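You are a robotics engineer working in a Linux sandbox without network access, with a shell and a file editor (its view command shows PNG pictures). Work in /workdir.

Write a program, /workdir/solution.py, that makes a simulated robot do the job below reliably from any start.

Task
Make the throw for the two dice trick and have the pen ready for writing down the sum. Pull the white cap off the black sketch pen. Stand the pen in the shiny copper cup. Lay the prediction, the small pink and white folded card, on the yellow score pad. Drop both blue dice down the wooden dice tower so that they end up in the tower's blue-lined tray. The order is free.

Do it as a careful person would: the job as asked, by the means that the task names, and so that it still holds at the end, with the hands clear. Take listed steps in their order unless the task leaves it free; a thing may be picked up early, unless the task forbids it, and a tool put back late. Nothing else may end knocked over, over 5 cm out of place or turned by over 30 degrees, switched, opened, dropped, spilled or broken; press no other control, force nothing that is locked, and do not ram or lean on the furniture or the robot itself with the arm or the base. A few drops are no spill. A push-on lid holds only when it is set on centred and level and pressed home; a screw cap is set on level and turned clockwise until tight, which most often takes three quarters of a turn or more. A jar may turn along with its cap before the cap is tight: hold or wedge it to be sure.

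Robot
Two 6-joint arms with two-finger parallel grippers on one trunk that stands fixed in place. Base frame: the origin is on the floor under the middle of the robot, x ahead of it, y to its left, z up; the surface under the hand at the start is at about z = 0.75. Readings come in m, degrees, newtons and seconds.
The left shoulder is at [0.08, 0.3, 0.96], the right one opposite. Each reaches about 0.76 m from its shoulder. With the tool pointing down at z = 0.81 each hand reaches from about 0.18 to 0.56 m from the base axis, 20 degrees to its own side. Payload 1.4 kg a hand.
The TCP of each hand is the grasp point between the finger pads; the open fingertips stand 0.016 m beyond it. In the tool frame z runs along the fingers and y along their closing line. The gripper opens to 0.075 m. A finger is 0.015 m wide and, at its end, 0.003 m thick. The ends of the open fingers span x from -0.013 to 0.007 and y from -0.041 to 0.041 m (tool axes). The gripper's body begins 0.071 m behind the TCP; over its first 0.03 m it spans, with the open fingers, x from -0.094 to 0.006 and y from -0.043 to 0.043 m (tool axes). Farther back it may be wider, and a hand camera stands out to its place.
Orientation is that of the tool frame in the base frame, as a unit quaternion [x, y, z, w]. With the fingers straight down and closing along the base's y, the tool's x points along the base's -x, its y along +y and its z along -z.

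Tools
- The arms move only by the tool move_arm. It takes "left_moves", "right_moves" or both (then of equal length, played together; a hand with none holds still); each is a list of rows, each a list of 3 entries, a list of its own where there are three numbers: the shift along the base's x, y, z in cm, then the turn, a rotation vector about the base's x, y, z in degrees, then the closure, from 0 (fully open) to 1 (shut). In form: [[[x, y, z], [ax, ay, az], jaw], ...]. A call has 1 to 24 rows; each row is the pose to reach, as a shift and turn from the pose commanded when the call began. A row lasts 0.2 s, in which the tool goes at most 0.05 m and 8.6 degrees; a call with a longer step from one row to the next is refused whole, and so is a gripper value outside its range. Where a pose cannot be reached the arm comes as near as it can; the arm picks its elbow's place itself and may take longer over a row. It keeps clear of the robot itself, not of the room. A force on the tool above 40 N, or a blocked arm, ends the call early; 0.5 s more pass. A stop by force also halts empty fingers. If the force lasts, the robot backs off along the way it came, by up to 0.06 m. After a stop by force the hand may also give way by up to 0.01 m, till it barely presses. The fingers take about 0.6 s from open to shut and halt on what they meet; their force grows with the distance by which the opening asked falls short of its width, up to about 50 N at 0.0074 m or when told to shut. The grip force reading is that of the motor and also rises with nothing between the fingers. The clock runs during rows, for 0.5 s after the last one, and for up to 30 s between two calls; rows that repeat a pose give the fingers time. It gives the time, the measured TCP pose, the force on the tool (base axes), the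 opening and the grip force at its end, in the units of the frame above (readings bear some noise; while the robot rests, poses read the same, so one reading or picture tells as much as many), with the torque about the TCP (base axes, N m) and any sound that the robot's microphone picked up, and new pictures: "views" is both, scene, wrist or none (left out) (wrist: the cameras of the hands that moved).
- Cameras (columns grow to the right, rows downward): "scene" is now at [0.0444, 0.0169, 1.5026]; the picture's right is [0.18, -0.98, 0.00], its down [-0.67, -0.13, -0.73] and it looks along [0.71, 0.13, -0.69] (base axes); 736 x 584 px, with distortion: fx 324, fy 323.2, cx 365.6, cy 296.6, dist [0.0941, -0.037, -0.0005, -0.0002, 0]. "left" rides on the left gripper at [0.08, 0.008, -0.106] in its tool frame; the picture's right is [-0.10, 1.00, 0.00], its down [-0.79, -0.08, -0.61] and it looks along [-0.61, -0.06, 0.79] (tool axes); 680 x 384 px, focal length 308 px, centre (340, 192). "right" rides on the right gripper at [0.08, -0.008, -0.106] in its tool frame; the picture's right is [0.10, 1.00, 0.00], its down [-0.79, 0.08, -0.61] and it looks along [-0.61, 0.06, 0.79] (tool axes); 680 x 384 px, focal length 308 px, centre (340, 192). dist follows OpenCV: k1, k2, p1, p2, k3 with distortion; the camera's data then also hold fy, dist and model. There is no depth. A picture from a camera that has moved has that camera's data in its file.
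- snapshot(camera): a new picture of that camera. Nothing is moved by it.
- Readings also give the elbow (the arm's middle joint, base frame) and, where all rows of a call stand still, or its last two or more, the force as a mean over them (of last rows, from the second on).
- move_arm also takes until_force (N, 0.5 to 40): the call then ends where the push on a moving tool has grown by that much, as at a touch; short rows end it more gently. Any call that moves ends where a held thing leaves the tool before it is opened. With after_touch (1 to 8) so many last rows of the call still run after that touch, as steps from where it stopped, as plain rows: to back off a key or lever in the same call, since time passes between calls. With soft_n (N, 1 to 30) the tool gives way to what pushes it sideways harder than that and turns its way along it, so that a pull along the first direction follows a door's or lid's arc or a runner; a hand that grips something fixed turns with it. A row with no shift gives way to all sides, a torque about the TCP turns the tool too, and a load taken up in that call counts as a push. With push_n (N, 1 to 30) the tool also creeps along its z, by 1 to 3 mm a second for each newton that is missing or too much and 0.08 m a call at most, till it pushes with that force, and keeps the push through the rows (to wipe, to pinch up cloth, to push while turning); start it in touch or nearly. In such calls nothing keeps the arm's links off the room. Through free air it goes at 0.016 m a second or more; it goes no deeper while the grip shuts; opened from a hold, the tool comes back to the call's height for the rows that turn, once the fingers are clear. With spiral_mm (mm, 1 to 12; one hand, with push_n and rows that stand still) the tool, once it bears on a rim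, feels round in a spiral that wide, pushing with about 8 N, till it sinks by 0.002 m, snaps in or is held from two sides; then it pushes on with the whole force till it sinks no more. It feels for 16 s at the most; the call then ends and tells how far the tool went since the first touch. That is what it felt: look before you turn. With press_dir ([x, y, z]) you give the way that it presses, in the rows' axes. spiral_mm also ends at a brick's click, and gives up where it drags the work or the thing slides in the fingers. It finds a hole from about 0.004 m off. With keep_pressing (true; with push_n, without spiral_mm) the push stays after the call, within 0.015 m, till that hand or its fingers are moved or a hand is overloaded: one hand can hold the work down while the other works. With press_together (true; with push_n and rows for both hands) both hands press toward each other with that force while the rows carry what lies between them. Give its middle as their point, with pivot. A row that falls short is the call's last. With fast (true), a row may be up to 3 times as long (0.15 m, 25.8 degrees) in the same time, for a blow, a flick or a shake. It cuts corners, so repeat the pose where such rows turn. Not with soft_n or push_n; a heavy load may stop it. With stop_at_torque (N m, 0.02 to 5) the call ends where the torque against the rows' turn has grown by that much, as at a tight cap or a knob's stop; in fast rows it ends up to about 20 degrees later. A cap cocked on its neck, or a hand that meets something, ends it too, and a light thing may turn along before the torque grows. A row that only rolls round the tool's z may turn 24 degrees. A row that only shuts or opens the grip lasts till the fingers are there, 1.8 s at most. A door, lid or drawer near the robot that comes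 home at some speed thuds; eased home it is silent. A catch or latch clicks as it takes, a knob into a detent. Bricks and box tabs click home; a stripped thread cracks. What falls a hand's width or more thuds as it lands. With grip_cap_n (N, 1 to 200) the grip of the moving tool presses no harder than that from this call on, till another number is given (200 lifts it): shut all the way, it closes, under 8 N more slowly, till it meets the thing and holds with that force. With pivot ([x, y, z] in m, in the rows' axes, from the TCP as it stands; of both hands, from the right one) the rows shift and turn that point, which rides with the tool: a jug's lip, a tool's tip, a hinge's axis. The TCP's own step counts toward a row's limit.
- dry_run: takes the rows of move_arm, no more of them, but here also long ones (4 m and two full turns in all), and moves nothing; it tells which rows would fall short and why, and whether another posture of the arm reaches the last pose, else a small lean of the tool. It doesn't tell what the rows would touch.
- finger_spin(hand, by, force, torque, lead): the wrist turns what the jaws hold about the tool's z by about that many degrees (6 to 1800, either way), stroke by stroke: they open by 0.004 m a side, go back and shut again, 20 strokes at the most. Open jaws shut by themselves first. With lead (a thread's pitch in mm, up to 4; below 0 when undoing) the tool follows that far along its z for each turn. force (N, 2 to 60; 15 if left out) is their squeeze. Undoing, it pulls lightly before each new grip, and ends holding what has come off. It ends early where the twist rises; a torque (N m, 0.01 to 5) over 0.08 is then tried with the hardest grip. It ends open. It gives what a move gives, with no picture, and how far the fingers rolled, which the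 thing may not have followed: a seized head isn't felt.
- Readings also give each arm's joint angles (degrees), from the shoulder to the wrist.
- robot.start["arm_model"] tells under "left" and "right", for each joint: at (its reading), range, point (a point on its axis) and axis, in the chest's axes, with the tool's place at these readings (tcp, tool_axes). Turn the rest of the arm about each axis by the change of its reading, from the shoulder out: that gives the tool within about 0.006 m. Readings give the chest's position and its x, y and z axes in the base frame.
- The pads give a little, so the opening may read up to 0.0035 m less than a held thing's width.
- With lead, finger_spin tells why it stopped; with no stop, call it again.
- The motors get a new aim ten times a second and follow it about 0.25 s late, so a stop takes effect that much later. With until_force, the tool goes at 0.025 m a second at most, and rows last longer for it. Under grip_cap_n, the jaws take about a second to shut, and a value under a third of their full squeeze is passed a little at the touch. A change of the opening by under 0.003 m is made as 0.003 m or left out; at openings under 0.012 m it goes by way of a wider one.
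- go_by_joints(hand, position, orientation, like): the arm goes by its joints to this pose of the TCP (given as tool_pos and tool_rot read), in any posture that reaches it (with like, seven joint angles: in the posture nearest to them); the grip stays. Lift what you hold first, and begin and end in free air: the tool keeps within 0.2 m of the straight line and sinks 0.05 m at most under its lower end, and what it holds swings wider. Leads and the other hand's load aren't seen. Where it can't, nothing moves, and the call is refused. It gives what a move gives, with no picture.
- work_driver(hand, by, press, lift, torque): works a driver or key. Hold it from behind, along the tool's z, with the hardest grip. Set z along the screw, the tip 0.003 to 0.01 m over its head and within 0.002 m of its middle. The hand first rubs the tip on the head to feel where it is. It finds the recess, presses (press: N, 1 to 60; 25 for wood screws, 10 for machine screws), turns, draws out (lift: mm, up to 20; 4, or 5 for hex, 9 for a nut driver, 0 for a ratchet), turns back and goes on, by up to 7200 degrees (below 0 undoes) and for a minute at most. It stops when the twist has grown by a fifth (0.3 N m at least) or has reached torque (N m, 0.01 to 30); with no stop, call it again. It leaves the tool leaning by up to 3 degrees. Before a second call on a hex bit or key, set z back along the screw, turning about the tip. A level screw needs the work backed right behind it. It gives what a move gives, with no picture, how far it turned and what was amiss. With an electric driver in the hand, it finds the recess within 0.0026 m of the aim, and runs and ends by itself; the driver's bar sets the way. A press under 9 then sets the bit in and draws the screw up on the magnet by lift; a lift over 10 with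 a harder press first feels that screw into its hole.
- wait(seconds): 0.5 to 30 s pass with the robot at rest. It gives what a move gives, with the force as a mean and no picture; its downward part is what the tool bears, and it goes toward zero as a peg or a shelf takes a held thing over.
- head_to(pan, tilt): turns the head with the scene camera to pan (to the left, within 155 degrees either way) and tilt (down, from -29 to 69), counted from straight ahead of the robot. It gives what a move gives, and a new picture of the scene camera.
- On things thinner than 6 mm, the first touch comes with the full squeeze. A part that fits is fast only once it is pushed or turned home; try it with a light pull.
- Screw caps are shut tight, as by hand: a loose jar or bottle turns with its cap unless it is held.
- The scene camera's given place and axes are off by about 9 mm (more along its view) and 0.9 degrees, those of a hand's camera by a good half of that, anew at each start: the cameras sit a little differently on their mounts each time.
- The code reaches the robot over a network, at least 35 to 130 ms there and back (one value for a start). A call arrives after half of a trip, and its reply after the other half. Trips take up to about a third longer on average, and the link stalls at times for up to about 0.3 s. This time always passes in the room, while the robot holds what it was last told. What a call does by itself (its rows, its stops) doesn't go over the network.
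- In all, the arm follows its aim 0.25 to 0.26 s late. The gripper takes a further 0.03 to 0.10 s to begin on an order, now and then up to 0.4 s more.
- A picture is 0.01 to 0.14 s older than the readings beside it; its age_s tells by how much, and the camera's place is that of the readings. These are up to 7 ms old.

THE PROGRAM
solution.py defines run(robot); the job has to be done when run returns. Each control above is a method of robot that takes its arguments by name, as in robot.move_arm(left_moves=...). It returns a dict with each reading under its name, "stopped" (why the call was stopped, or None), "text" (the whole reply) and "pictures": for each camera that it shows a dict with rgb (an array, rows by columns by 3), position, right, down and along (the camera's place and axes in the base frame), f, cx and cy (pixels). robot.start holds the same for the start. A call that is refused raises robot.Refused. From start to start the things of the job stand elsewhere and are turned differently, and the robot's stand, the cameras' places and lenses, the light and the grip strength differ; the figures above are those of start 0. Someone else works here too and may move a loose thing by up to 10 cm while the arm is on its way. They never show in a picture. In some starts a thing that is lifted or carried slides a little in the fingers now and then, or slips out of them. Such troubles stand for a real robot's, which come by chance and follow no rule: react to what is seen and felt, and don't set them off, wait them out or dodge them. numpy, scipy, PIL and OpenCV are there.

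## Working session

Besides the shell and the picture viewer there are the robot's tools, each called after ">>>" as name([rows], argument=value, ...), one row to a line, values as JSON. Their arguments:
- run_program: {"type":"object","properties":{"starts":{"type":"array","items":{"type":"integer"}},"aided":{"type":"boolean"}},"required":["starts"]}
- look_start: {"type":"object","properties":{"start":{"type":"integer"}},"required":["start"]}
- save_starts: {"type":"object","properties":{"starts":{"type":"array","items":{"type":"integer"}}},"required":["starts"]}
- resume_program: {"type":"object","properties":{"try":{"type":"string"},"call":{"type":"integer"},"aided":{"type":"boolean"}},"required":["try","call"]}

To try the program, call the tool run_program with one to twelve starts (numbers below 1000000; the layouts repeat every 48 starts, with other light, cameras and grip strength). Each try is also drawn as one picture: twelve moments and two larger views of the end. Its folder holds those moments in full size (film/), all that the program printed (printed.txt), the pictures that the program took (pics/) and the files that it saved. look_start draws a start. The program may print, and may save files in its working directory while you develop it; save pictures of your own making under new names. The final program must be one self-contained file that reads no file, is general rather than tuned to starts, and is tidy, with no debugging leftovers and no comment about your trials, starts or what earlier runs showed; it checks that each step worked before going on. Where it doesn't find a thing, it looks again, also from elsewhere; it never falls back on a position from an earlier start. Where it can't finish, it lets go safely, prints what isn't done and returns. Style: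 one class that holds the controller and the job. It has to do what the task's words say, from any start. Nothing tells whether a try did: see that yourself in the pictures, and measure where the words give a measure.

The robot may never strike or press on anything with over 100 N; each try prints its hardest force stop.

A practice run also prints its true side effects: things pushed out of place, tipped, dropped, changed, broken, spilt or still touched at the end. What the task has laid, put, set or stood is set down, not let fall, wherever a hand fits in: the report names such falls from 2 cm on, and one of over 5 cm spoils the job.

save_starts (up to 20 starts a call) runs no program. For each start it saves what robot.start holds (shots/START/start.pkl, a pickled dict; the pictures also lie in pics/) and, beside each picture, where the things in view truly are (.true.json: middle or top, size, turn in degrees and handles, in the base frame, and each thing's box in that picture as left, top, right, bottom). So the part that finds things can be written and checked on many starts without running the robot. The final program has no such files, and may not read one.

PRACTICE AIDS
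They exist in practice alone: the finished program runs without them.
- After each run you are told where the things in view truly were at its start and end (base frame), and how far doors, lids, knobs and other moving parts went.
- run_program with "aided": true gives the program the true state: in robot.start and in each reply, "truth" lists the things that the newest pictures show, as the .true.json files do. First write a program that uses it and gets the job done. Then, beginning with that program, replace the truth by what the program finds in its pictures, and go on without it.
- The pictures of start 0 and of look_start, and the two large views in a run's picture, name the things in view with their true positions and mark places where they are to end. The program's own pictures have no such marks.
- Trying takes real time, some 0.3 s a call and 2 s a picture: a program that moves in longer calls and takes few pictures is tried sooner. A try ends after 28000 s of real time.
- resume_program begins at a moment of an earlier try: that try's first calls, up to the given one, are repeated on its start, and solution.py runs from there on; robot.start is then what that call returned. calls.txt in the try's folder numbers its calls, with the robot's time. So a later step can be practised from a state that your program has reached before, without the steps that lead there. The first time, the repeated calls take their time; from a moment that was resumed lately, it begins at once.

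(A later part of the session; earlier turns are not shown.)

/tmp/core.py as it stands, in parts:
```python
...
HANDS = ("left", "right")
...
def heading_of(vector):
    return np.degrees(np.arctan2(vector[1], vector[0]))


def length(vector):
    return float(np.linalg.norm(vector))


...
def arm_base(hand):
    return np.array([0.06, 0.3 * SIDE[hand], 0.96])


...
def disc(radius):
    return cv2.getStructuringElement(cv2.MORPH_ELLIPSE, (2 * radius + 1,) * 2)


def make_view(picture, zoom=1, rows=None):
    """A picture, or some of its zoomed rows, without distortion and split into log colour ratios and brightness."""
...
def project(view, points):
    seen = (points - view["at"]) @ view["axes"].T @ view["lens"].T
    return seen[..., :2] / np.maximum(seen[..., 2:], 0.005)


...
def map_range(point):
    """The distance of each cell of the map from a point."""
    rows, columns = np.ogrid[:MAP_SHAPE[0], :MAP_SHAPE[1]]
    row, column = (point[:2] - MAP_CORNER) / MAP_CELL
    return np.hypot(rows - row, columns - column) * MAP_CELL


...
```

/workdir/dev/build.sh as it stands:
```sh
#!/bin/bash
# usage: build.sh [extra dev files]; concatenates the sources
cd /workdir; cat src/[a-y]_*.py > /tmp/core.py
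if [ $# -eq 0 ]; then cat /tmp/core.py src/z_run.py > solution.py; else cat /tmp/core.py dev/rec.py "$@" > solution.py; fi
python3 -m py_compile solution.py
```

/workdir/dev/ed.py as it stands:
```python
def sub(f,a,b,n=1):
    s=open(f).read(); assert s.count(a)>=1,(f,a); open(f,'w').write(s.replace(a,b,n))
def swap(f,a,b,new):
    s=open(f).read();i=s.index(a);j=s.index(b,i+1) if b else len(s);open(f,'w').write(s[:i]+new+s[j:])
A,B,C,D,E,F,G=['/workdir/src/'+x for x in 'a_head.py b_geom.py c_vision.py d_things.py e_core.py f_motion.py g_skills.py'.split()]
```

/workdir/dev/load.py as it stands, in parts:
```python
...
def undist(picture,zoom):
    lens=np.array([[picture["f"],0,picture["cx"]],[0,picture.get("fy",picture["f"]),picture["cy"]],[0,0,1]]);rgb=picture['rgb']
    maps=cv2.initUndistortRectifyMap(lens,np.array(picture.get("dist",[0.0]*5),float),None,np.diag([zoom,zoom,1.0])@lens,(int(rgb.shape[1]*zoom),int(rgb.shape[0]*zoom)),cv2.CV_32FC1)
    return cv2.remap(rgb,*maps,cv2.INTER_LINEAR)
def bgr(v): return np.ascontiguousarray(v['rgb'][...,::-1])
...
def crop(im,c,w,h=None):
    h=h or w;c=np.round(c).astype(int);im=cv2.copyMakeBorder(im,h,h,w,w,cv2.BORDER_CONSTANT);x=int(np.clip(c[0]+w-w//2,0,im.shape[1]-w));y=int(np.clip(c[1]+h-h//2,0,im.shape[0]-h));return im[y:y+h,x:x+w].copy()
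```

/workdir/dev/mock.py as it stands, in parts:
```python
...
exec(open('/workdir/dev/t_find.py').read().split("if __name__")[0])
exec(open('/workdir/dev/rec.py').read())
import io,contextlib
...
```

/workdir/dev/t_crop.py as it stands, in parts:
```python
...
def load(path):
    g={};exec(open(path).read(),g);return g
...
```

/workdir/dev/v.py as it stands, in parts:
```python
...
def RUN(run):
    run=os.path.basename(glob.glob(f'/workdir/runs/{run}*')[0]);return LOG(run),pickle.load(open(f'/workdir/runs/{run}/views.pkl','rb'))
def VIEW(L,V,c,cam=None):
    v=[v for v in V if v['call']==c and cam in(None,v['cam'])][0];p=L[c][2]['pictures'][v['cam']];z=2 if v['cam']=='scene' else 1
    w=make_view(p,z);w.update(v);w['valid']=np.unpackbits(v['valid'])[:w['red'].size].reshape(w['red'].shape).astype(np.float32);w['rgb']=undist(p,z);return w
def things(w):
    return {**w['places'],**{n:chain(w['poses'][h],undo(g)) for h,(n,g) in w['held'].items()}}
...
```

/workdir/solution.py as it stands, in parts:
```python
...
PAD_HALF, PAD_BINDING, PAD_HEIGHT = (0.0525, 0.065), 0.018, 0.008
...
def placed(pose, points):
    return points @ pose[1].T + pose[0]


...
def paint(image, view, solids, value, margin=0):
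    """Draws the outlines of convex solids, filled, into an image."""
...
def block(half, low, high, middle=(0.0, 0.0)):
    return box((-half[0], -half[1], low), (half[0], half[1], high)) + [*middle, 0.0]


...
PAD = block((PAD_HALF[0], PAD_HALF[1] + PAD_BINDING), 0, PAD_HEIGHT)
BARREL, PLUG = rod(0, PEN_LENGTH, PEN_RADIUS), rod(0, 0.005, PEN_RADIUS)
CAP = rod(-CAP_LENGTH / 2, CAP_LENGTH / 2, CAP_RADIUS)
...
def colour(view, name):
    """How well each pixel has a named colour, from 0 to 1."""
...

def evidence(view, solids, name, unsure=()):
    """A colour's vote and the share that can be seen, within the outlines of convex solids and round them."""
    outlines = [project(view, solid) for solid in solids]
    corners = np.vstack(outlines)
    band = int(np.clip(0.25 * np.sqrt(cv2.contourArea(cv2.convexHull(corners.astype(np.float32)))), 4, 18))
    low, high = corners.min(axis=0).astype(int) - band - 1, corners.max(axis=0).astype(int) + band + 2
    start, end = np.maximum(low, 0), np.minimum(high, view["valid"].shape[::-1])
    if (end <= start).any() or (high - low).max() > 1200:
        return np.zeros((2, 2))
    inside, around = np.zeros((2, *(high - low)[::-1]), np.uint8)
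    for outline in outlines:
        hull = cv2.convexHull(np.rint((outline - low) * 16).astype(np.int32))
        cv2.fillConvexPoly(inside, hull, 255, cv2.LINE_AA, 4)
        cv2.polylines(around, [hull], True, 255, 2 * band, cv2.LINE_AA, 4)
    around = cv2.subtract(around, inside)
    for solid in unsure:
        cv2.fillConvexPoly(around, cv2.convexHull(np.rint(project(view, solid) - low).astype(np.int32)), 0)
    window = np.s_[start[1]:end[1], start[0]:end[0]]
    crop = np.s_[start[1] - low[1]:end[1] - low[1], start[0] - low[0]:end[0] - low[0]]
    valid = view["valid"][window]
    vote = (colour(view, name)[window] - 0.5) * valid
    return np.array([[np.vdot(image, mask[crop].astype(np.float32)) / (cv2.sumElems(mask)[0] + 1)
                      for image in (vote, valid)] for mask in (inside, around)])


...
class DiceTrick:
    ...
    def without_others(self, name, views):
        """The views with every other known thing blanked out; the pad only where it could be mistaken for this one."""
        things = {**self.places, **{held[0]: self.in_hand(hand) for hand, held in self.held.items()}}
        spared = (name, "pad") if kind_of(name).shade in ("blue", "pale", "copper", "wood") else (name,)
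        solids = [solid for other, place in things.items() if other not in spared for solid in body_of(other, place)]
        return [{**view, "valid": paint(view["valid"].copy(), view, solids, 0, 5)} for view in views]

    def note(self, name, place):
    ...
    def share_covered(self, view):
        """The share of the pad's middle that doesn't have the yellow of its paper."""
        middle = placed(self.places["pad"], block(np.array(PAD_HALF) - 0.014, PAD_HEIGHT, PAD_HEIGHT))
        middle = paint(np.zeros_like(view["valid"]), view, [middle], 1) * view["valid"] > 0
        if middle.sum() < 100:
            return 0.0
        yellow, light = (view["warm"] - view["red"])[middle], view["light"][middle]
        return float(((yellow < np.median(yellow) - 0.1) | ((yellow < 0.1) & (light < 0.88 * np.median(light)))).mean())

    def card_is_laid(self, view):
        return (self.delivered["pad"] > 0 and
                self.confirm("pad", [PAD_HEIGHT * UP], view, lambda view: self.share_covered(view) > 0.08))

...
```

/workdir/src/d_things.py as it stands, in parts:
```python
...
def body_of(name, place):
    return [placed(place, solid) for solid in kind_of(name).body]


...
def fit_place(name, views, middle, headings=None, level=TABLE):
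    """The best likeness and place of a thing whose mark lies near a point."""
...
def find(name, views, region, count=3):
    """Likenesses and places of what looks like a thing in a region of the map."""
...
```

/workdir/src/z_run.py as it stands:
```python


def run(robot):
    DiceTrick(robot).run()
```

View /workdir/view/ends.png

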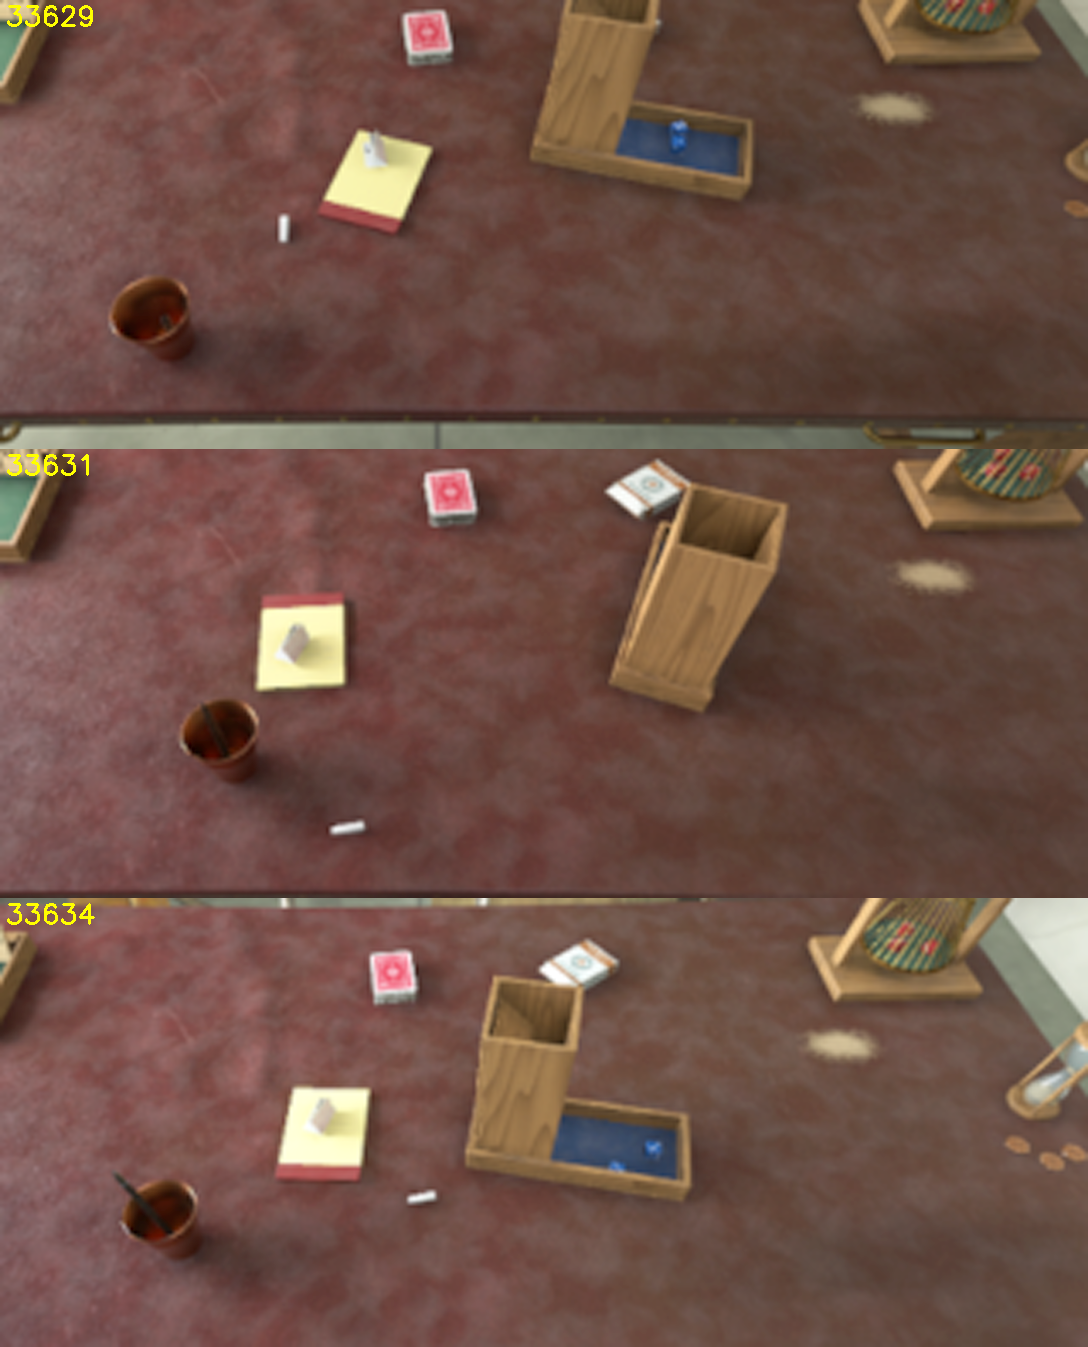

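View /workdir/view/a.png

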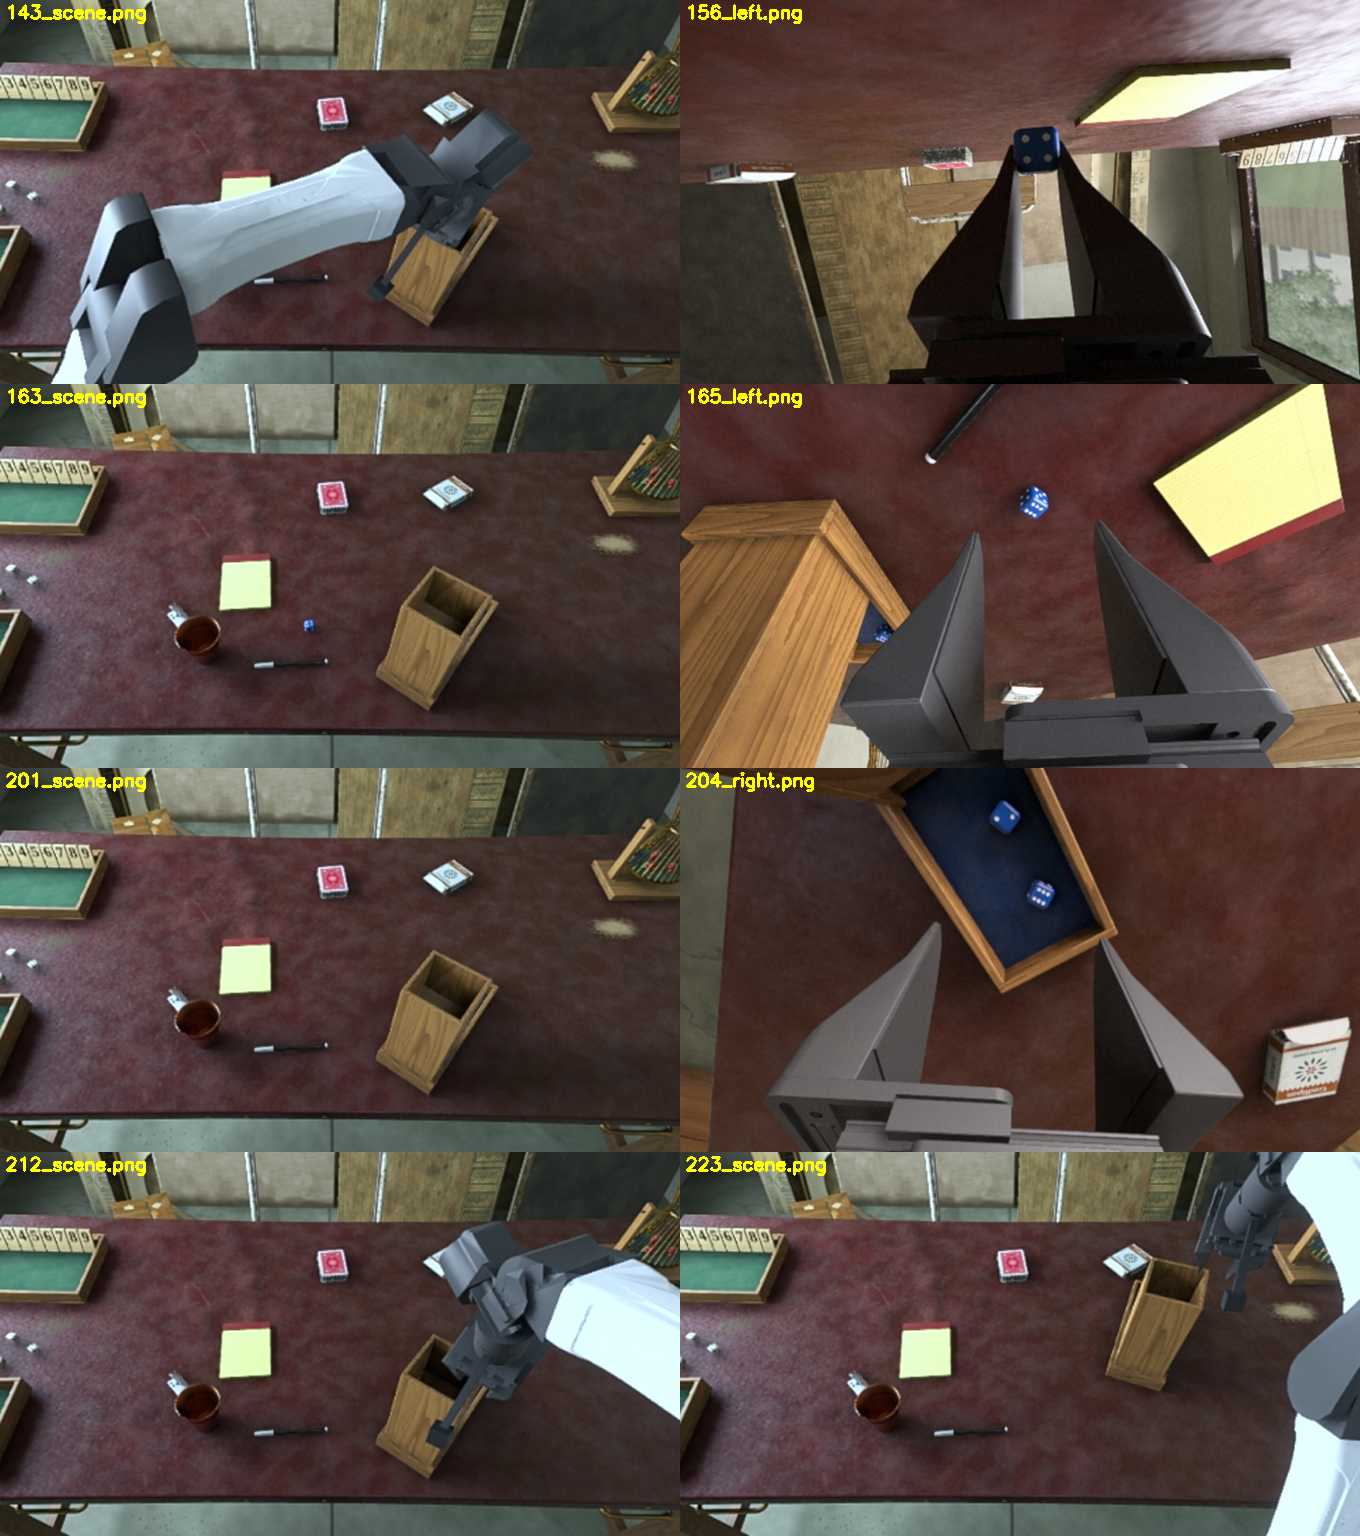

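```bash
cd /workdir; grep -n -B6 -A2 wait runs/059_start33631/calls.txt | cut -d- -f2 | tr '\n' ';'; echo; grep -n -B8 -A8 wait runs/059_start33634/calls.txt | cut -d- -f2| tr '\n' ';'; echo;  ls runs/058_start33619/pics | grep png | sed 's/.png//;s/_scene/s/;s/_left/L/;s/_right/R/' | tr '\n' ' '; python3 dev/pm.py 059_start33634 150 156 161 176 186 208; python3 - <<'E'
import pickle
S=pickle.load(open('/workdir/shots/1/start.pkl','rb'))
m=S['arm_model']['right'];print([j['range'] for j in (m['joints'] if 'joints' in m else m)])
E
```

```text
69 200.2 s move_arm;70 203.6 s move_arm;71 205.3 s move_arm;72 206.9 s move_arm;73 208.1 s move_arm;74 208.9 s move_arm;75:75 210.5 s wait;76 212.5 s move_arm;77 213.3 s go_by_joints;;80 224.2 s move_arm;81 227.3 s move_arm;82 227.4 s snapshot;83 237.6 s move_arm;84 238.6 s move_arm;85 239.1 s snapshot;86:86 241.2 s wait;87 242.0 s go_by_joints;88 242.8 s go_by_joints;;119 313.2 s snapshot;120 318.6 s move_arm;121 320.3 s move_arm;122 324.2 s move_arm;123 327.6 s move_arm;124 328.5 s move_arm;125:125 330.1 s wait;126 330.9 s go_by_joints;127 331.7 s go_by_joints;;205 535.3 s move_arm;206 536.9 s move_arm;207 537.7 s move_arm;208 538.5 s move_arm;209 539.5 s move_arm;210 539.6 s snapshot;211:211 542.7 s wait;212 544.5 s move_arm;213 545.3 s go_by_joints;
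135 343.1 s move_arm;136 346.7 s move_arm;137 350.1 s move_arm;138 351.1 s move_arm;139 353.2 s move_arm;140 354.8 s move_arm;141 356.1 s move_arm;142 359.0 s move_arm;143:143 360.6 s wait;144 361.8 s move_arm;145 363.7 s move_arm;146 364.5 s go_by_joints;147 366.6 s move_arm;148 367.4 s go_by_joints;149 371.2 s move_arm;150 374.7 s move_arm;151 379.6 s move_arm;
000L 000R 000s 004s 005s 008L 010L 016R 019R 023s 026L 027s 034R 035s 041R 042s 048R 050s 057R 059s 076s 079L 080s 086R 087s 091R 092s 098R 099s 103R 104s 119s 121L 122s 125L 126s 129L 130s 136s 138L 139s 142L 143s 146L 147s 153L 154s 161L 162s 168s 171L 172s 178R 179s 182R 183s 188R 193L 208R 218s 222R 223s 226R 227s 231R 232s 237R 241L 250L 258L 268L 269s 274L 275s 281s Traceback (most recent call last):
  File "<stdin>", line 3, in <module>
TypeError: string indices must be integers, not 'str'
```

View /workdir/view/a.png

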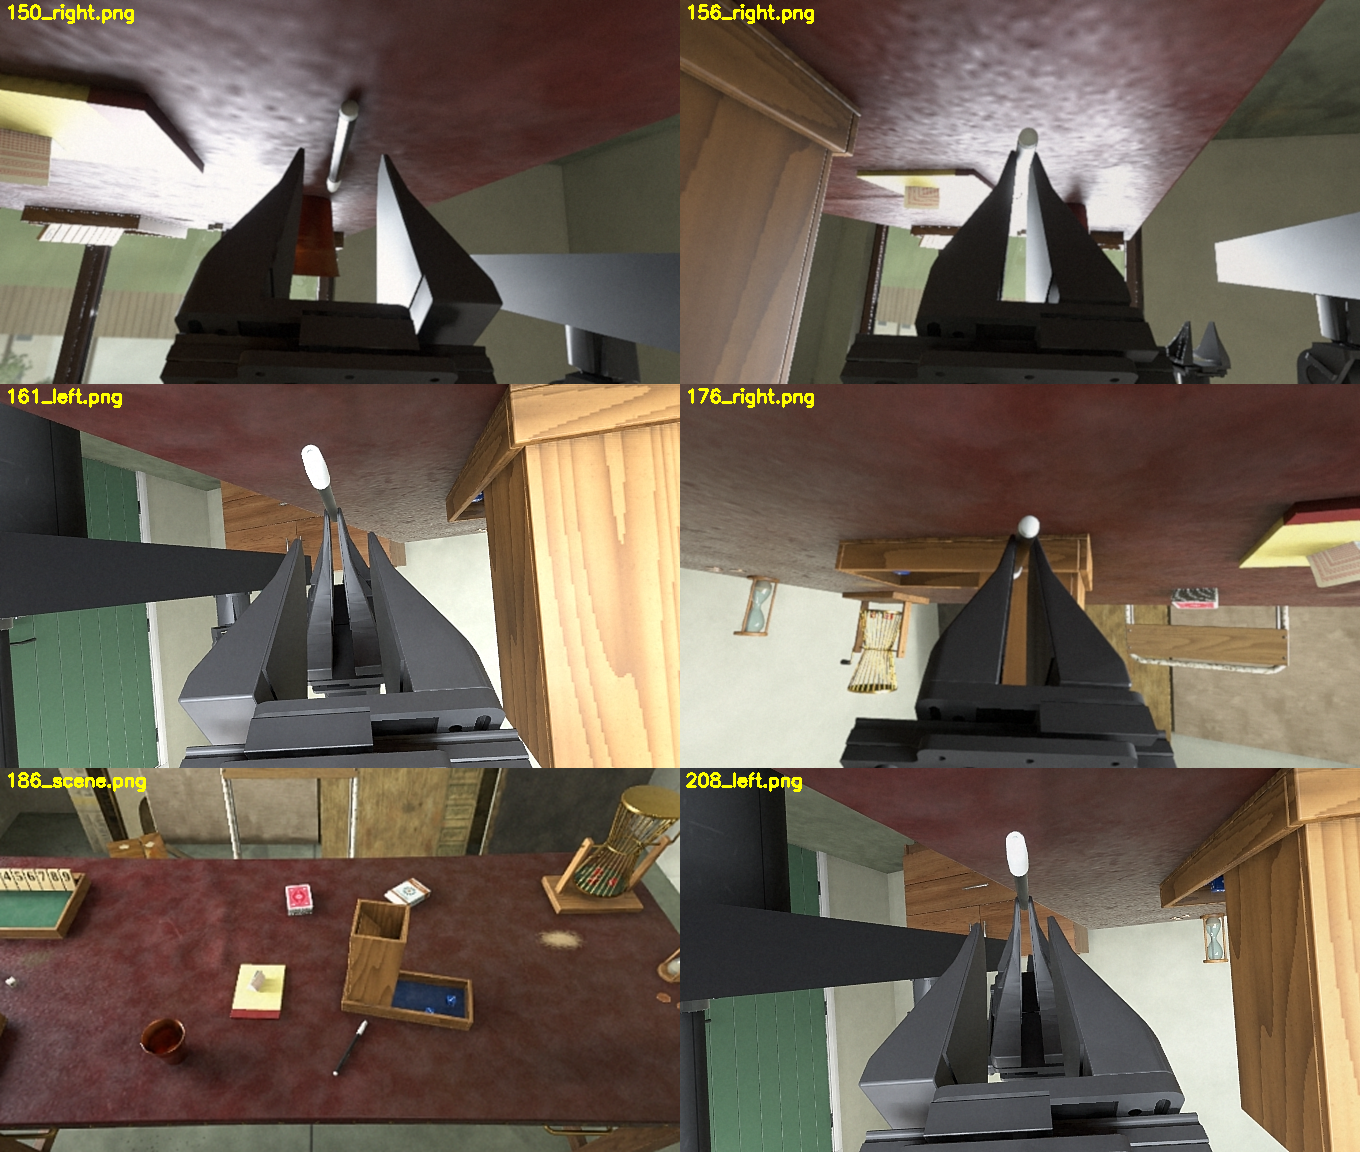

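```bash
cd /workdir; python3 - <<'E'
exec(open('/workdir/dev/ed.py').read())
sub(D,'''def evidence(view, solids, name, unsure=()):''','''def paper_of(pad, view):
    """Where a view shows the pad's middle, and where the pad has the yellow that prevails there."""
    middle, whole = (paint(np.zeros_like(view["valid"]), view, [placed(pad, solid)], 1) * view["valid"] > 0
                     for solid in (PAD_MIDDLE, PAD_SURROUNDS))
    if middle.sum() < 100:
        return middle, whole
    yellow, light = view["warm"] - view["red"], view["light"]
    covered = (yellow < np.median(yellow[middle]) - 0.1) | ((yellow < 0.1) & (light < 0.88 * np.median(light[middle])))
    return middle, whole & ~covered


def without_paper(pad, view):
    """A view in which the pad doesn't count as pale, so that the card stands out against it."""
    pale = colour(view, "pale") * ~paper_of(pad, view)[1]
    return {**view, "colours": {**view["colours"], "pale": pale}}


def evidence(view, solids, name, unsure=()):''')
sub(D,'''BARREL, PLUG =''','''PAD_MIDDLE = block(np.array(PAD_HALF) - 0.014, PAD_HEIGHT, PAD_HEIGHT)
PAD_SURROUNDS = block(PAD.max(axis=0) + 0.01, 0, PAD_HEIGHT)
BARREL, PLUG =''')
sub(E,'''        return [{**view, "valid": paint(view["valid"].copy(), view, solids, 0, 5)} for view in views]
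''','''        views = [{**view, "valid": paint(view["valid"].copy(), view, solids, 0, 5)} for view in views]
        return [without_paper(things["pad"], view) for view in views] if name == "card" and "pad" in things else views
''')
swap(G,'''        middle = placed(self.places["pad"], block(np.array(PAD_HALF) - 0.014''','''    def card_is_laid''','''        middle, paper = paper_of(self.places["pad"], view)
        return (middle & ~paper).sum() / max(middle.sum(), 1)

''')
E
dev/build.sh; awk 'length>120' solution.py; cat dev/rec.py | head -70; cat dev/load.py | head -40; ls runs/057_start28800
```

```text
import pickle, sys, time, json, traceback
np.set_printoptions(precision=4, suppress=True, linewidth=200)
class Rec:
    """dev: records all calls"""
    def __init__(s, robot):
        s._r = robot; s.wall = []; s.start = robot.start; s.Refused = robot.Refused; s.log = [('start', {}, robot.start)]
    def __getattr__(s, n):
        f = getattr(s._r, n)
        def g(**k):
            t0 = time.time()
            try: r = f(**k)
            except s._r.Refused as e:
                s.log.append((n, k, {'refused': str(e)})); raise
            s.log.append((n, k, r)); s.wall.append((t0, time.time())); return r
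        return g
    def save(s): pickle.dump(s.wall, open('wall.pkl', 'wb')); pickle.dump(s.log, open('log.pkl', 'wb')); pickle.dump(s.__dict__.get('views'), open('views.pkl', 'wb'))
def start_no():
    import os
    return int(os.getcwd().split('start')[-1].split('_')[0])
def instrument(d, robot, F):
    """dev: traces methods, and keeps the calibrated views"""
    import functools
    depth = [0]; robot.views = []
    def short(x):
        if isinstance(x, dict) and 'lens' in x: return f"view{x.get('call')}" + ''
        if isinstance(x, tuple) and len(x) == 2 and isinstance(x[1], np.ndarray) and x[1].shape == (3, 3):
            z = x[1][:, 2]
            return f"{(x[0]*1e3).round().astype(int).tolist()}" + (f"h{heading_of(x[1][:, 0]):.0f}" if z[2] > .99 else f"h{heading_of(x[1][:, 1])-90:.0f}t{np.degrees(np.arccos(np.clip(-z[2], -1, 1))):.0f}")
        if isinstance(x, (list, tuple)): return '[' + ','.join(map(short, x)) + ']' if len(x) < 4 else f'[{len(x)}]'
        if isinstance(x, np.ndarray): return str(x.round(3).tolist())
        if isinstance(x, float): return f'{x:.4g}'
        return '' if callable(x) or isinstance(x, range) else str(x)
    def wrapm(n):
        f = getattr(d, n)
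        @functools.wraps(f)
        def g(*a, **k):
            c0 = len(robot.log); t0 = time.process_time(); depth[0] += 1
            if n in BIG: F.write(' '*depth[0] + f"> {n} {' '.join(map(short, a))} #{c0}\n")
            try: r = f(*a, **k)
            finally: depth[0] -= 1
            ex = ''
            if n in ('hand_view', 'look_ahead') and r:
                r['call'] = len(robot.log)-1 if d.reading is not robot.start else 0
                robot.views.append(dict(call=r['call'], cam=a[0] if a else 'scene', at=r['at'], axes=r['axes'], valid=np.packbits(r['valid'] > 0), places=dict(d.places), held=dict(d.held), poses={h: d.pose(h) for h in HANDS}))
                if n == 'look_ahead': return r
                ex = f"play {d.play[a[0]].round(1).tolist()}"
            if n == 'locate': ex = (short(d.places[a[0]]) if a[0] in d.places else '-') + (f" q={likeness(a[0], d.places[a[0]], d.without_others(a[0], a[1])):.2f}" if a[0] in d.places and a[1] else '')
            if n in ('glide', 'travel'): ex = f"err {((d.pose(a[0])[0]-a[1][0])*1e3).round(1).tolist()} F {d.reading[a[0]+'_force']}"
            if n not in BIG: F.write(' '*depth[0] + f" {n} {' '.join(map(short, a))} -> {short(r) if r is not None else ''} {ex} #{len(robot.log)-1} {time.process_time()-t0:.1f}s\n"); F.flush()
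            return r
        setattr(d, n, g)
    BIG = [n for n in 'survey slide_tower put_tower_back let_go inspect pick_up close_on release set_down shift bring_to rake drop_die throw_die lay_card stand_pen pull_cap hold_out come_over take_from_right clear_up need search find_pen'.split() if hasattr(d, n)]
    att = d.attempt
    def attempt(action):
        def g():
            try: action()
            except Exception as e: F.write(f'TROUBLE {e} #{len(robot.log)-1}\n'); raise
        return att(g)
    d.attempt = attempt
    for n in BIG + [n for n in 'hand_view look_ahead locate glide travel grip plan_pick better_place plan_guard plan_drop plan_meeting dice_in_tray refit_held share_covered standing_likeness'.split() if hasattr(d, n)]: wrapm(n)
    d.parts = {k: tuple(getattr(d, f.__name__) for f in v) for k, v in d.parts.items()}
import sys;sys.path.insert(0,'/workdir/dev')
from util import *
import glob as _g
exec(''.join(open(f).read() for f in sorted(_g.glob('/workdir/src/[a-y]_*.py'))))
def LOG(run): return pickle.load(open(f'/workdir/runs/{run}/log.pkl','rb'))
RUNS=['013_start0','012_start2','012_start3','013_start5','013_start7','013_start9','013_start11','013_start13']
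def DATA(run):
    L=LOG(run);V=pickle.load(open(f'/workdir/runs/{run}/views.pkl','rb'));s=int(run.split('start')[1])
    pic=[r for n,k,r in L if n=='head_to'][0]['pictures']['scene']
    head=make_view(pic,2);head.update(V['head']);head['rgb']=undist(pic,2.0);out=[]
    for v in V['views']:
        r=L[v['call']][2];p=r['pictures'][v['hand']];w=make_view(p);w.update(at=v['at'],axes=v['axes'],rgb=p['rgb'],tag=v['tag'],hand=v['hand'])
        paint(w['valid'],{**w,'at':v['mount'][0],'axes':v['mount'][1]},finger_solids(r[v['hand']+'_width']),0,4);out.append(w)
    return s,head,out
def undist(picture,zoom):
    lens=np.array([[picture["f"],0,picture["cx"]],[0,picture.get("fy",picture["f"]),picture["cy"]],[0,0,1]]);rgb=picture['rgb']
    maps=cv2.initUndistortRectifyMap(lens,np.array(picture.get("dist",[0.0]*5),float),None,np.diag([zoom,zoom,1.0])@lens,(int(rgb.shape[1]*zoom),int(rgb.shape[0]*zoom)),cv2.CV_32FC1)
    return cv2.remap(rgb,*maps,cv2.INTER_LINEAR)
def bgr(v): return np.ascontiguousarray(v['rgb'][...,::-1])
def wire(im,v,pts,col=(0,255,0),k=1):
    u=project(v,pts)*k
    for i in range(8):
        for b in(1,2,4):
            if not i&b: cv2.line(im,tuple(u[i].round().astype(int).tolist()),tuple(u[i|b].round().astype(int).tolist()),col,1)
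def crop(im,c,w,h=None):
    h=h or w;c=np.round(c).astype(int);im=cv2.copyMakeBorder(im,h,h,w,w,cv2.BORDER_CONSTANT);x=int(np.clip(c[0]+w-w//2,0,im.shape[1]-w));y=int(np.clip(c[1]+h-h//2,0,im.shape[0]-h));return im[y:y+h,x:x+w].copy()
calls.txt
dev.txt
film
film.png
log.pkl
pics
printed.txt
solution.py
views.pkl
wall.pkl
```

```bash
cd /workdir; cat > dev/t_card5.py <<'E'
import sys;sys.argv=sys.argv[:1]+sys.argv[1:]
exec(open('/workdir/dev/v.py').read().split("if __name__")[0])
runs=sorted(glob.glob('/workdir/runs/05[57]_*'))[int(sys.argv[1])::2]
for d in runs:
    L,V=RUN(os.path.basename(d));txt=open(d+'/dev.txt').read()
    import re
    sv=[int(x) for x in re.findall(r'> survey +#(\d+)',txt)];lay=int(re.findall(r'> lay_card +#(\d+)',txt)[0])
    sc=[v['call'] for v in V if v['cam']=='scene']
    first_s=[c for c in sc if c>=sv[1]][0];last_s=[c for c in sc if c>=sv[-1]][0]
    insp=[v['call'] for v in V if v['cam']!='scene' and v['call']>=lay][0]
    line=d[-5:]
    for tag,c in (('start',first_s),('insp',insp),('end',last_s)):
        w=VIEW(L,V,c,None if tag=='insp' else 'scene');P=w['places']
        if 'pad' not in P: continue
        so=[s for n,p in P.items() if n not in('card','pad') for s in body_of(n,p)]
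        w['valid']=paint(w['valid'],w,so,0,5)
        reg=np.minimum(*(map_range(arm_base(h)) for h in HANDS))<.72;reg&=map_range(np.array([.5,.1]))<.36
        line+=f' | {tag}'
        for v in (w,without_paper(P['pad'],w)):
            f=sorted(find('card',[v],reg,3),key=first)[::-1]
            line+=' ['+' '.join(f"{q:.2f}@{length((p[0]-P['pad'][0])[:2])*100:.0f}" for q,p in f[:2])+']'
    print(line,flush=True)
E
(python3 dev/t_card5.py 0 > /tmp/c0.txt 2>&1 &); python3 dev/t_card5.py 1 > /tmp/c1.txt 2>&1; sleep 5; cat /tmp/c0.txt /tmp/c1.txt
```

```text
28802 | start [0.90@20 0.33@6] [0.90@20] | insp [0.90@19 0.44@10] [0.90@19 0.37@41] | end [0.33@6 0.29@6] [0.81@2]
28808 | start [0.88@29 0.31@7] [0.88@29 0.88@29] | insp [0.94@29 0.26@6] [0.94@29 0.94@29] | end [0.31@6 0.30@6] [0.84@1 0.13@5]
28825 | start [0.76@25 0.31@7] [0.76@25 0.11@6] | insp [0.90@25 0.90@25] [0.90@25 0.90@25] | end [0.31@7 0.30@6] [0.70@1 0.69@1]
28839 | start [0.91@25 0.32@6] [0.91@25 0.14@6] | insp [0.93@25 0.37@6] [0.93@25 0.29@51] | end [0.32@6 0.32@6] [0.78@1]
28800 | start [0.82@20 0.32@5] [0.82@20 0.82@20] | insp [0.88@19 0.39@10] [0.88@19 0.88@19] | end [0.31@5 0.29@6] [0.85@2 0.85@2]
28809 | start [0.88@28 0.31@7] [0.88@28 0.17@7] | insp [0.83@27 0.31@8] [0.83@27 0.18@11] | end [0.31@6 0.29@6] [0.72@1 0.72@1]
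28813 | start [0.83@17 0.33@7] [0.83@17 0.12@5] | insp [0.87@18 0.37@6] [0.87@18 0.87@18] | end [0.32@6 0.30@7] [0.72@2 0.72@2]
28816 | start [0.82@29 0.29@5] [0.82@29 0.10@6] | insp [0.80@28 0.53@6] [0.80@28 0.37@13] | end [0.33@6 0.29@5] [0.67@1 0.10@6]
28806 | start [0.91@25 0.30@6] [0.91@25] | insp [0.85@25 0.26@7] [0.85@25] | end [0.30@6 0.29@6] [0.82@1 0.82@1]
28815 | start [0.85@13 0.32@6] [0.85@13 0.85@13] | insp [0.90@13 0.70@6] [0.90@13 0.90@13] | end [0.32@6 0.30@6] [0.46@1]
28838 | start [0.84@17 0.30@6] [0.84@17] | insp [0.94@17 0.77@6] [0.94@17] | end [0.29@6 0.29@6] [0.52@1]
28841 | start [0.89@19 0.34@7] [0.89@19 0.14@5] | insp [0.88@20 0.34@6] [0.88@20] | end [0.34@6 0.31@6] [0.79@2 0.79@2]
28803 | start [0.82@16 0.30@5] [0.82@16 0.82@16] | insp [0.92@16 0.36@9] [0.92@16] | end [0.32@6 0.29@6] [0.62@0]
28810 | start [0.88@23 0.29@7] [0.88@23] | insp [0.92@23 0.31@6] [0.92@23] | end [0.29@7 0.29@5] [0.82@1 0.82@1]
28814 | start [0.79@27 0.30@6] [0.79@27 0.19@5] | insp [0.89@28 0.35@7] [0.89@28 0.88@28] | end [0.30@6 0.28@6] [0.83@1 0.18@5]
28817 | start [0.85@22 0.32@6] [0.85@22 0.85@22] | insp [0.86@21 0.35@6] [0.86@21 0.86@21] | end [0.32@6 0.32@6] [0.84@1]
```

```bash
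cd /workdir; cat > dev/t_card6.py <<'E'
exec(open('/workdir/dev/v.py').read().split("if __name__")[0])
ims=[]
for r in ('055_start28815','055_start28838','057_start28803'):
    L,V=RUN(r);c=[v['call'] for v in V if v['cam']=='scene'][-1];w=VIEW(L,V,c,'scene');pad=w['places']['pad'];u=project(w,pad[0])
    v=without_paper(pad,w)
    g=lambda a:cv2.cvtColor(np.uint8(np.clip(a,0,1)*255),cv2.COLOR_GRAY2BGR)
    ims.append(np.hstack([cv2.resize(crop(i,u,110),None,fx=3,fy=3,interpolation=cv2.INTER_NEAREST) for i in (bgr(w),g(w['warm']-w['red']+.3),g(v['colours']['pale']))]))
cv2.imwrite('view/a.png',np.vstack(ims))
import json
def pic(f): return {**json.load(open(f[:-4]+'.json')),'rgb':cv2.imread(f)[...,::-1]}
for n in ('244_scene','246_left','248_left','250_left','252_left','255_left','263_left','265_left','275_right','278_left'):
    w=make_view(pic(f'runs/059_start33629/pics/{n}.png'),2 if 'scene' in n else 1)
    q,pad=fit_place('pad',[w],np.array([.634,.082,.75]),[73+90,73])
    if q<.4: print(n,'no pad',round(q,2));continue
    f=sorted(find('card',[without_paper(pad,w)],map_range(pad[0])<.15,3),key=first)[::-1]
    print(n,round(q,2),[(round(q,2),(p[0]-pad[0])[:2].round(3).tolist(),round(heading_of(p[1][:,0]))) for q,p in f[:2]])
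E
python3 dev/t_card6.py
```

```text
244_scene 0.88 [(np.float64(0.67), [0.031, 0.01], 5), (np.float64(0.67), [0.032, 0.01], 4)]
246_left no pad 0.04
248_left 0.86 [(np.float64(0.8), [0.035, 0.017], 9), (np.float64(0.8), [0.036, 0.017], 10)]
250_left 0.74 [(np.float64(0.72), [0.021, 0.009], 175), (np.float64(0.43), [0.156, -0.052], 72)]
252_left no pad 0.29
255_left 0.81 [(np.float64(0.77), [0.023, 0.011], 6), (np.float64(0.34), [0.167, -0.029], 61)]
263_left 0.79 [(np.float64(0.76), [0.024, 0.011], 4), (np.float64(0.35), [0.161, -0.071], -176)]
265_left no pad 0.02
275_right no pad 0.37
278_left 0.76 [(np.float64(0.64), [0.022, 0.011], 13), (np.float64(0.42), [0.168, -0.003], 37)]
```

View /workdir/view/a.png

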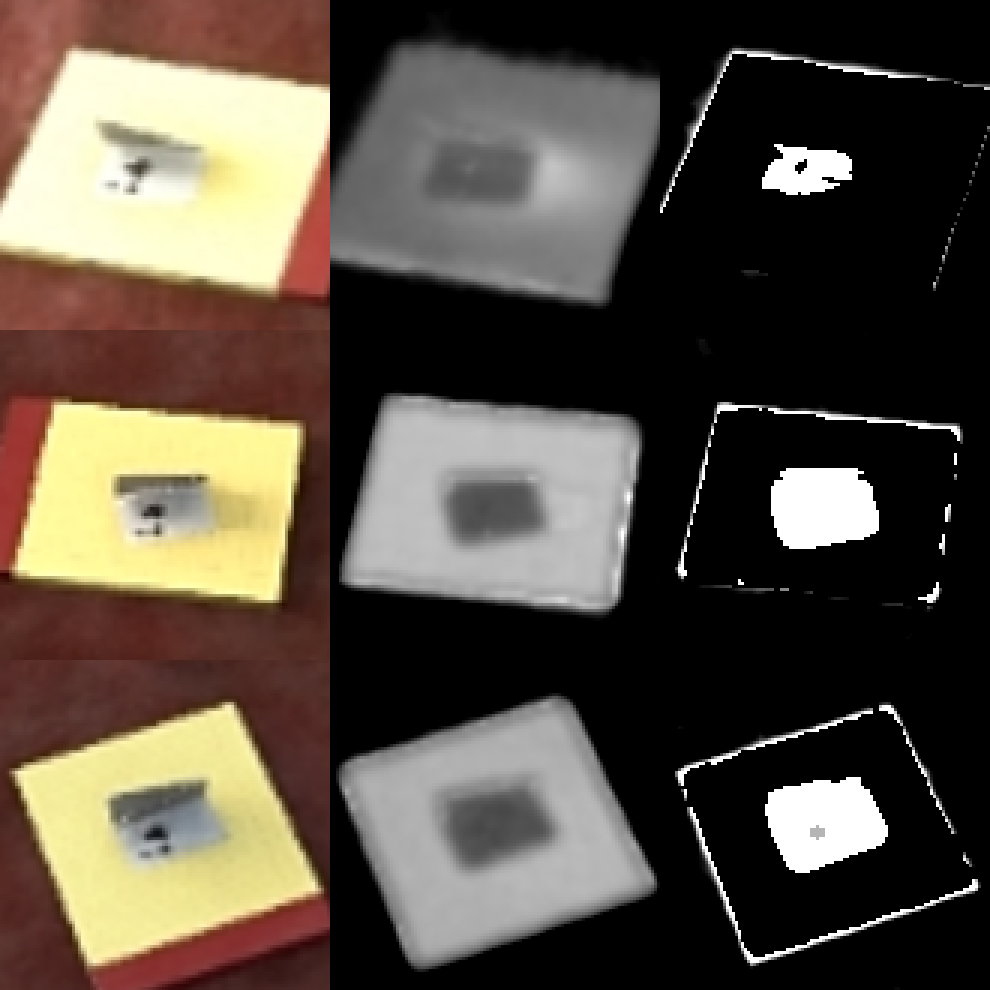

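```bash
cd /workdir; python3 - <<'E'
exec(open('/workdir/dev/ed.py').read())
sub(D,'''    pale = colour(view, "pale") * ~paper_of(pad, view)[1]
''','''    pale = colour(view, "pale") * cv2.erode(np.uint8(~paper_of(pad, view)[1]), disc(view["zoom"]))
''')
# dev: keep the lens of cropped views
sub('/workdir/dev/rec.py',"at=r['at'], axes=r['axes'], valid=","at=r['at'], axes=r['axes'], top=int(round(2*robot.log[-1][2]['pictures']['scene']['cy']-r['lens'][1,2])) if not a else 0, nrows=len(r['valid']), valid=")
sub('/workdir/dev/v.py',"w=make_view(p,z);w.update(v);","rows=range(v['top'],v['top']+v['nrows']) if 'top' in v else range(z*len(p['rgb']));w=make_view(p,z,rows);w.update(v);")
sub('/workdir/dev/v.py',"w['rgb']=undist(p,z);","w['rgb']=undist(p,z)[rows[0]:rows[-1]+1];")
E
(python3 dev/t_card5.py 0 > /tmp/c0.txt 2>&1 &); python3 dev/t_card5.py 1 > /tmp/c1.txt 2>&1; sleep 5; cat /tmp/c0.txt /tmp/c1.txt | sed 's/ \[[^]]*\] \[/ [/g'; python3 dev/t_card6.py; cat dev/exp8.py; grep -n "wait" runs/059_start33629/calls.txt
```

```text
28802 | start [0.90@20] | insp [0.90@19 0.37@41] | end [0.72@1]
28808 | start [0.88@29 0.88@29] | insp [0.94@29 0.94@29] | end [0.73@1]
28825 | start [0.76@25] | insp [0.90@25 0.90@25] | end [0.74@1]
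28839 | start [0.91@25] | insp [0.93@25 0.29@51] | end [0.71@1]
28800 | start [0.82@20 0.82@20] | insp [0.88@19 0.88@19] | end [0.70@2 0.70@2]
28809 | start [0.88@28] | insp [0.83@27 0.18@11] | end [0.78@2 0.78@2]
28813 | start [0.83@17] | insp [0.87@18 0.87@18] | end [0.80@2 0.80@2]
28816 | start [0.82@29] | insp [0.80@28 0.37@13] | end [0.48@1]
28806 | start [0.91@25] | insp [0.85@25] | end [0.63@1]
28815 | start [0.85@13 0.85@13] | insp [0.90@13 0.90@13] | end [0.19@1]
28838 | start [0.84@17] | insp [0.94@17] | end [0.78@1]
28841 | start [0.89@19] | insp [0.88@20] | end [0.79@2 0.79@2]
28803 | start [0.82@16 0.82@16] | insp [0.92@16] | end [0.81@0]
28810 | start [0.88@23] | insp [0.92@23] | end [0.83@1 0.83@1]
28814 | start [0.79@27 0.79@27] | insp [0.89@28 0.88@28] | end [0.61@1]
28817 | start [0.85@22 0.85@22] | insp [0.86@21 0.86@21] | end [0.67@1]
244_scene 0.88 [(np.float64(0.76), [0.035, 0.01], 7), (np.float64(0.76), [0.035, 0.01], 7)]
246_left no pad 0.04
248_left 0.86 [(np.float64(0.78), [0.037, 0.016], 9), (np.float64(0.78), [0.037, 0.016], 9)]
250_left 0.74 [(np.float64(0.7), [0.022, 0.01], -6), (np.float64(0.43), [0.156, -0.052], 72)]
252_left no pad 0.29
255_left 0.81 [(np.float64(0.73), [0.025, 0.01], 2), (np.float64(0.34), [0.167, -0.029], 61)]
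263_left 0.79 [(np.float64(0.72), [0.026, 0.011], -1), (np.float64(0.35), [0.161, -0.071], -176)]
265_left no pad 0.02
275_right no pad 0.37
278_left 0.76 [(np.float64(0.61), [0.023, 0.01], 14), (np.float64(0.42), [0.168, -0.003], 37)]
def run(robot):
    robot = Rec(robot); LOGF = open('dev.txt', 'w')
    d = DiceTrick(robot); instrument(d, robot, LOGF)
    try:
        d.run()
        LOGF.write('FINAL LOOKS\n')
        for n, p, t in (('tower', TRAY_SPOTS, d.dice_in_tray), ('pad', [PAD_HEIGHT*UP], d.share_covered), ('cup', [CUP_HEIGHT*UP], d.standing_likeness)):
            d.confirm(n, p, None, lambda v: v is not None and (t(v) is not None))
        for h in HANDS: d.park(h)
    except Exception:
        LOGF.write(traceback.format_exc()); print(traceback.format_exc()[-300:])
    finally:
        robot.save(); LOGF.close()
213:213 570.8 s wait
231:231 616.2 s wait
253:253 684.1 s wait
277:277 754.9 s wait
```

```bash
cd /workdir; cat dev/exp19.py; sed -n 205,222p runs/059_start33629/calls.txt | tr '\n' ';'
```

```text
def run(robot):
    still = [[[0, 0, 0], [0, 0, 0], 0]] * 4
    first_reading = robot.move_arm(left_moves=still, right_moves=still, views="both")
    robot = Rec(robot); robot.start = first_reading; robot.log = [('start', {}, first_reading)]; LOGF = open('dev.txt', 'w')
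    d = DiceTrick(robot); instrument(d, robot, LOGF)
    d.delivered["tower"] = 2
    d.parts = dict(list(d.parts.items())[:2])
    try:
        d.run()
    except Exception:
        LOGF.write(traceback.format_exc()); print(traceback.format_exc()[-300:])
    finally:
        robot.save(); LOGF.close()
205 555.1 s move_arm;206 556.7 s move_arm;207 557.8 s move_arm;208 557.9 s snapshot;209 561.0 s move_arm;210 562.4 s move_arm;211 564.4 s move_arm;212 569.2 s move_arm;213 570.8 s wait;214 572.0 s move_arm;215 572.8 s go_by_joints;216 573.6 s go_by_joints;217 577.0 s move_arm;218 580.0 s move_arm;219 580.1 s snapshot;220 590.8 s move_arm;221 591.8 s move_arm;222 595.4 s move_arm;
```

```bash
cd /workdir; sed 's/d.parts = dict(list(d.parts.items())\[:2\])/d.parts = dict(list(d.parts.items())[2:3])/' dev/exp19.py > dev/exp20.py; dev/build.sh dev/exp20.py
```

```text
(no output)
```

>>> resume_program(try="059_start33629", call=218)

```text
start 33629: the program ran to its end; ended at 699 s after 48 calls; force stops 0; side effects: none; picture: runs/060_start33629/film.png
truly, at the start (base frame, m): black sketch pen middle [0.445, 0.094, 0.755], turned -85.0 degrees; copper cup top [0.402, 0.299, 0.754], turned 113.0 degrees; folded card middle [0.546, 0.222, 0.75], turned 10.0 degrees; score pad middle [0.634, 0.082, 0.754], turned 73.0 degrees; blue die middle [0.523, -0.151, 0.759], turned -65.0 degrees; dice tower middle [0.691, -0.284, 0.865], turned -17.0 degrees; blue die middle [0.703, -0.082, 0.759], turned 173.0 degrees; conjuring cup middle [0.402, 0.299, 0.79], turned 113.0 degrees; pen cap middle [0.44, 0.151, 0.755], turned -85.0 degrees; folded card leaf middle [0.548, 0.215, 0.764], turned to 0.3 degrees (shut -50.0, open 120.0); paper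 drawer middle [0.529, -0.55, 0.643], slid to 0.0 (shut 0.0, open 0.3); dice drawer middle [0.529, 0.55, 0.643], slid to 0.0 (shut 0.0, open 0.3); white die middle [0.635, 0.645, 0.758], turned -40.0 degrees
truly, at the end (base frame, m): black sketch pen middle [0.445, 0.094, 0.755], turned -85.0 degrees; folded card middle [0.663, 0.082, 0.758], turned -43.0 degrees; score pad middle [0.634, 0.082, 0.754], turned 73.0 degrees; blue die middle [0.711, -0.321, 0.765], turned -158.0 degrees; dice tower middle [0.691, -0.268, 0.865], turned -15.0 degrees; blue die middle [0.683, -0.315, 0.765], turned -91.0 degrees; dice tray middle [0.445, 0.735, 0.769], turned -88.0 degrees; conjuring cup middle [0.402, 0.299, 0.79], turned 113.0 degrees
truly, parts that move: folded card leaf turns from -50 (shut) to 120 (open) degrees: 0.3 at the start, -3.2 to 4.5 on the way, 0.7 at the end; paper drawer slides from 0 (shut) to 300 (open) mm: 0 at the start, 0 to 0 on the way, 0 at the end; dice drawer slides from 0 (shut) to 300 (open) mm: 0 at the start, 0 to 0 on the way, 0 at the end; card box tongue turns from 0 (shut) to 95 (open) degrees: -7 at the start, -7 to -7 on the way, -7 at the end; card box flap turns from 0 (shut) to 90 (open) degrees: 37 at the start, 37 to 37 on the way, 37 at the end
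Done: the card on the pad
```

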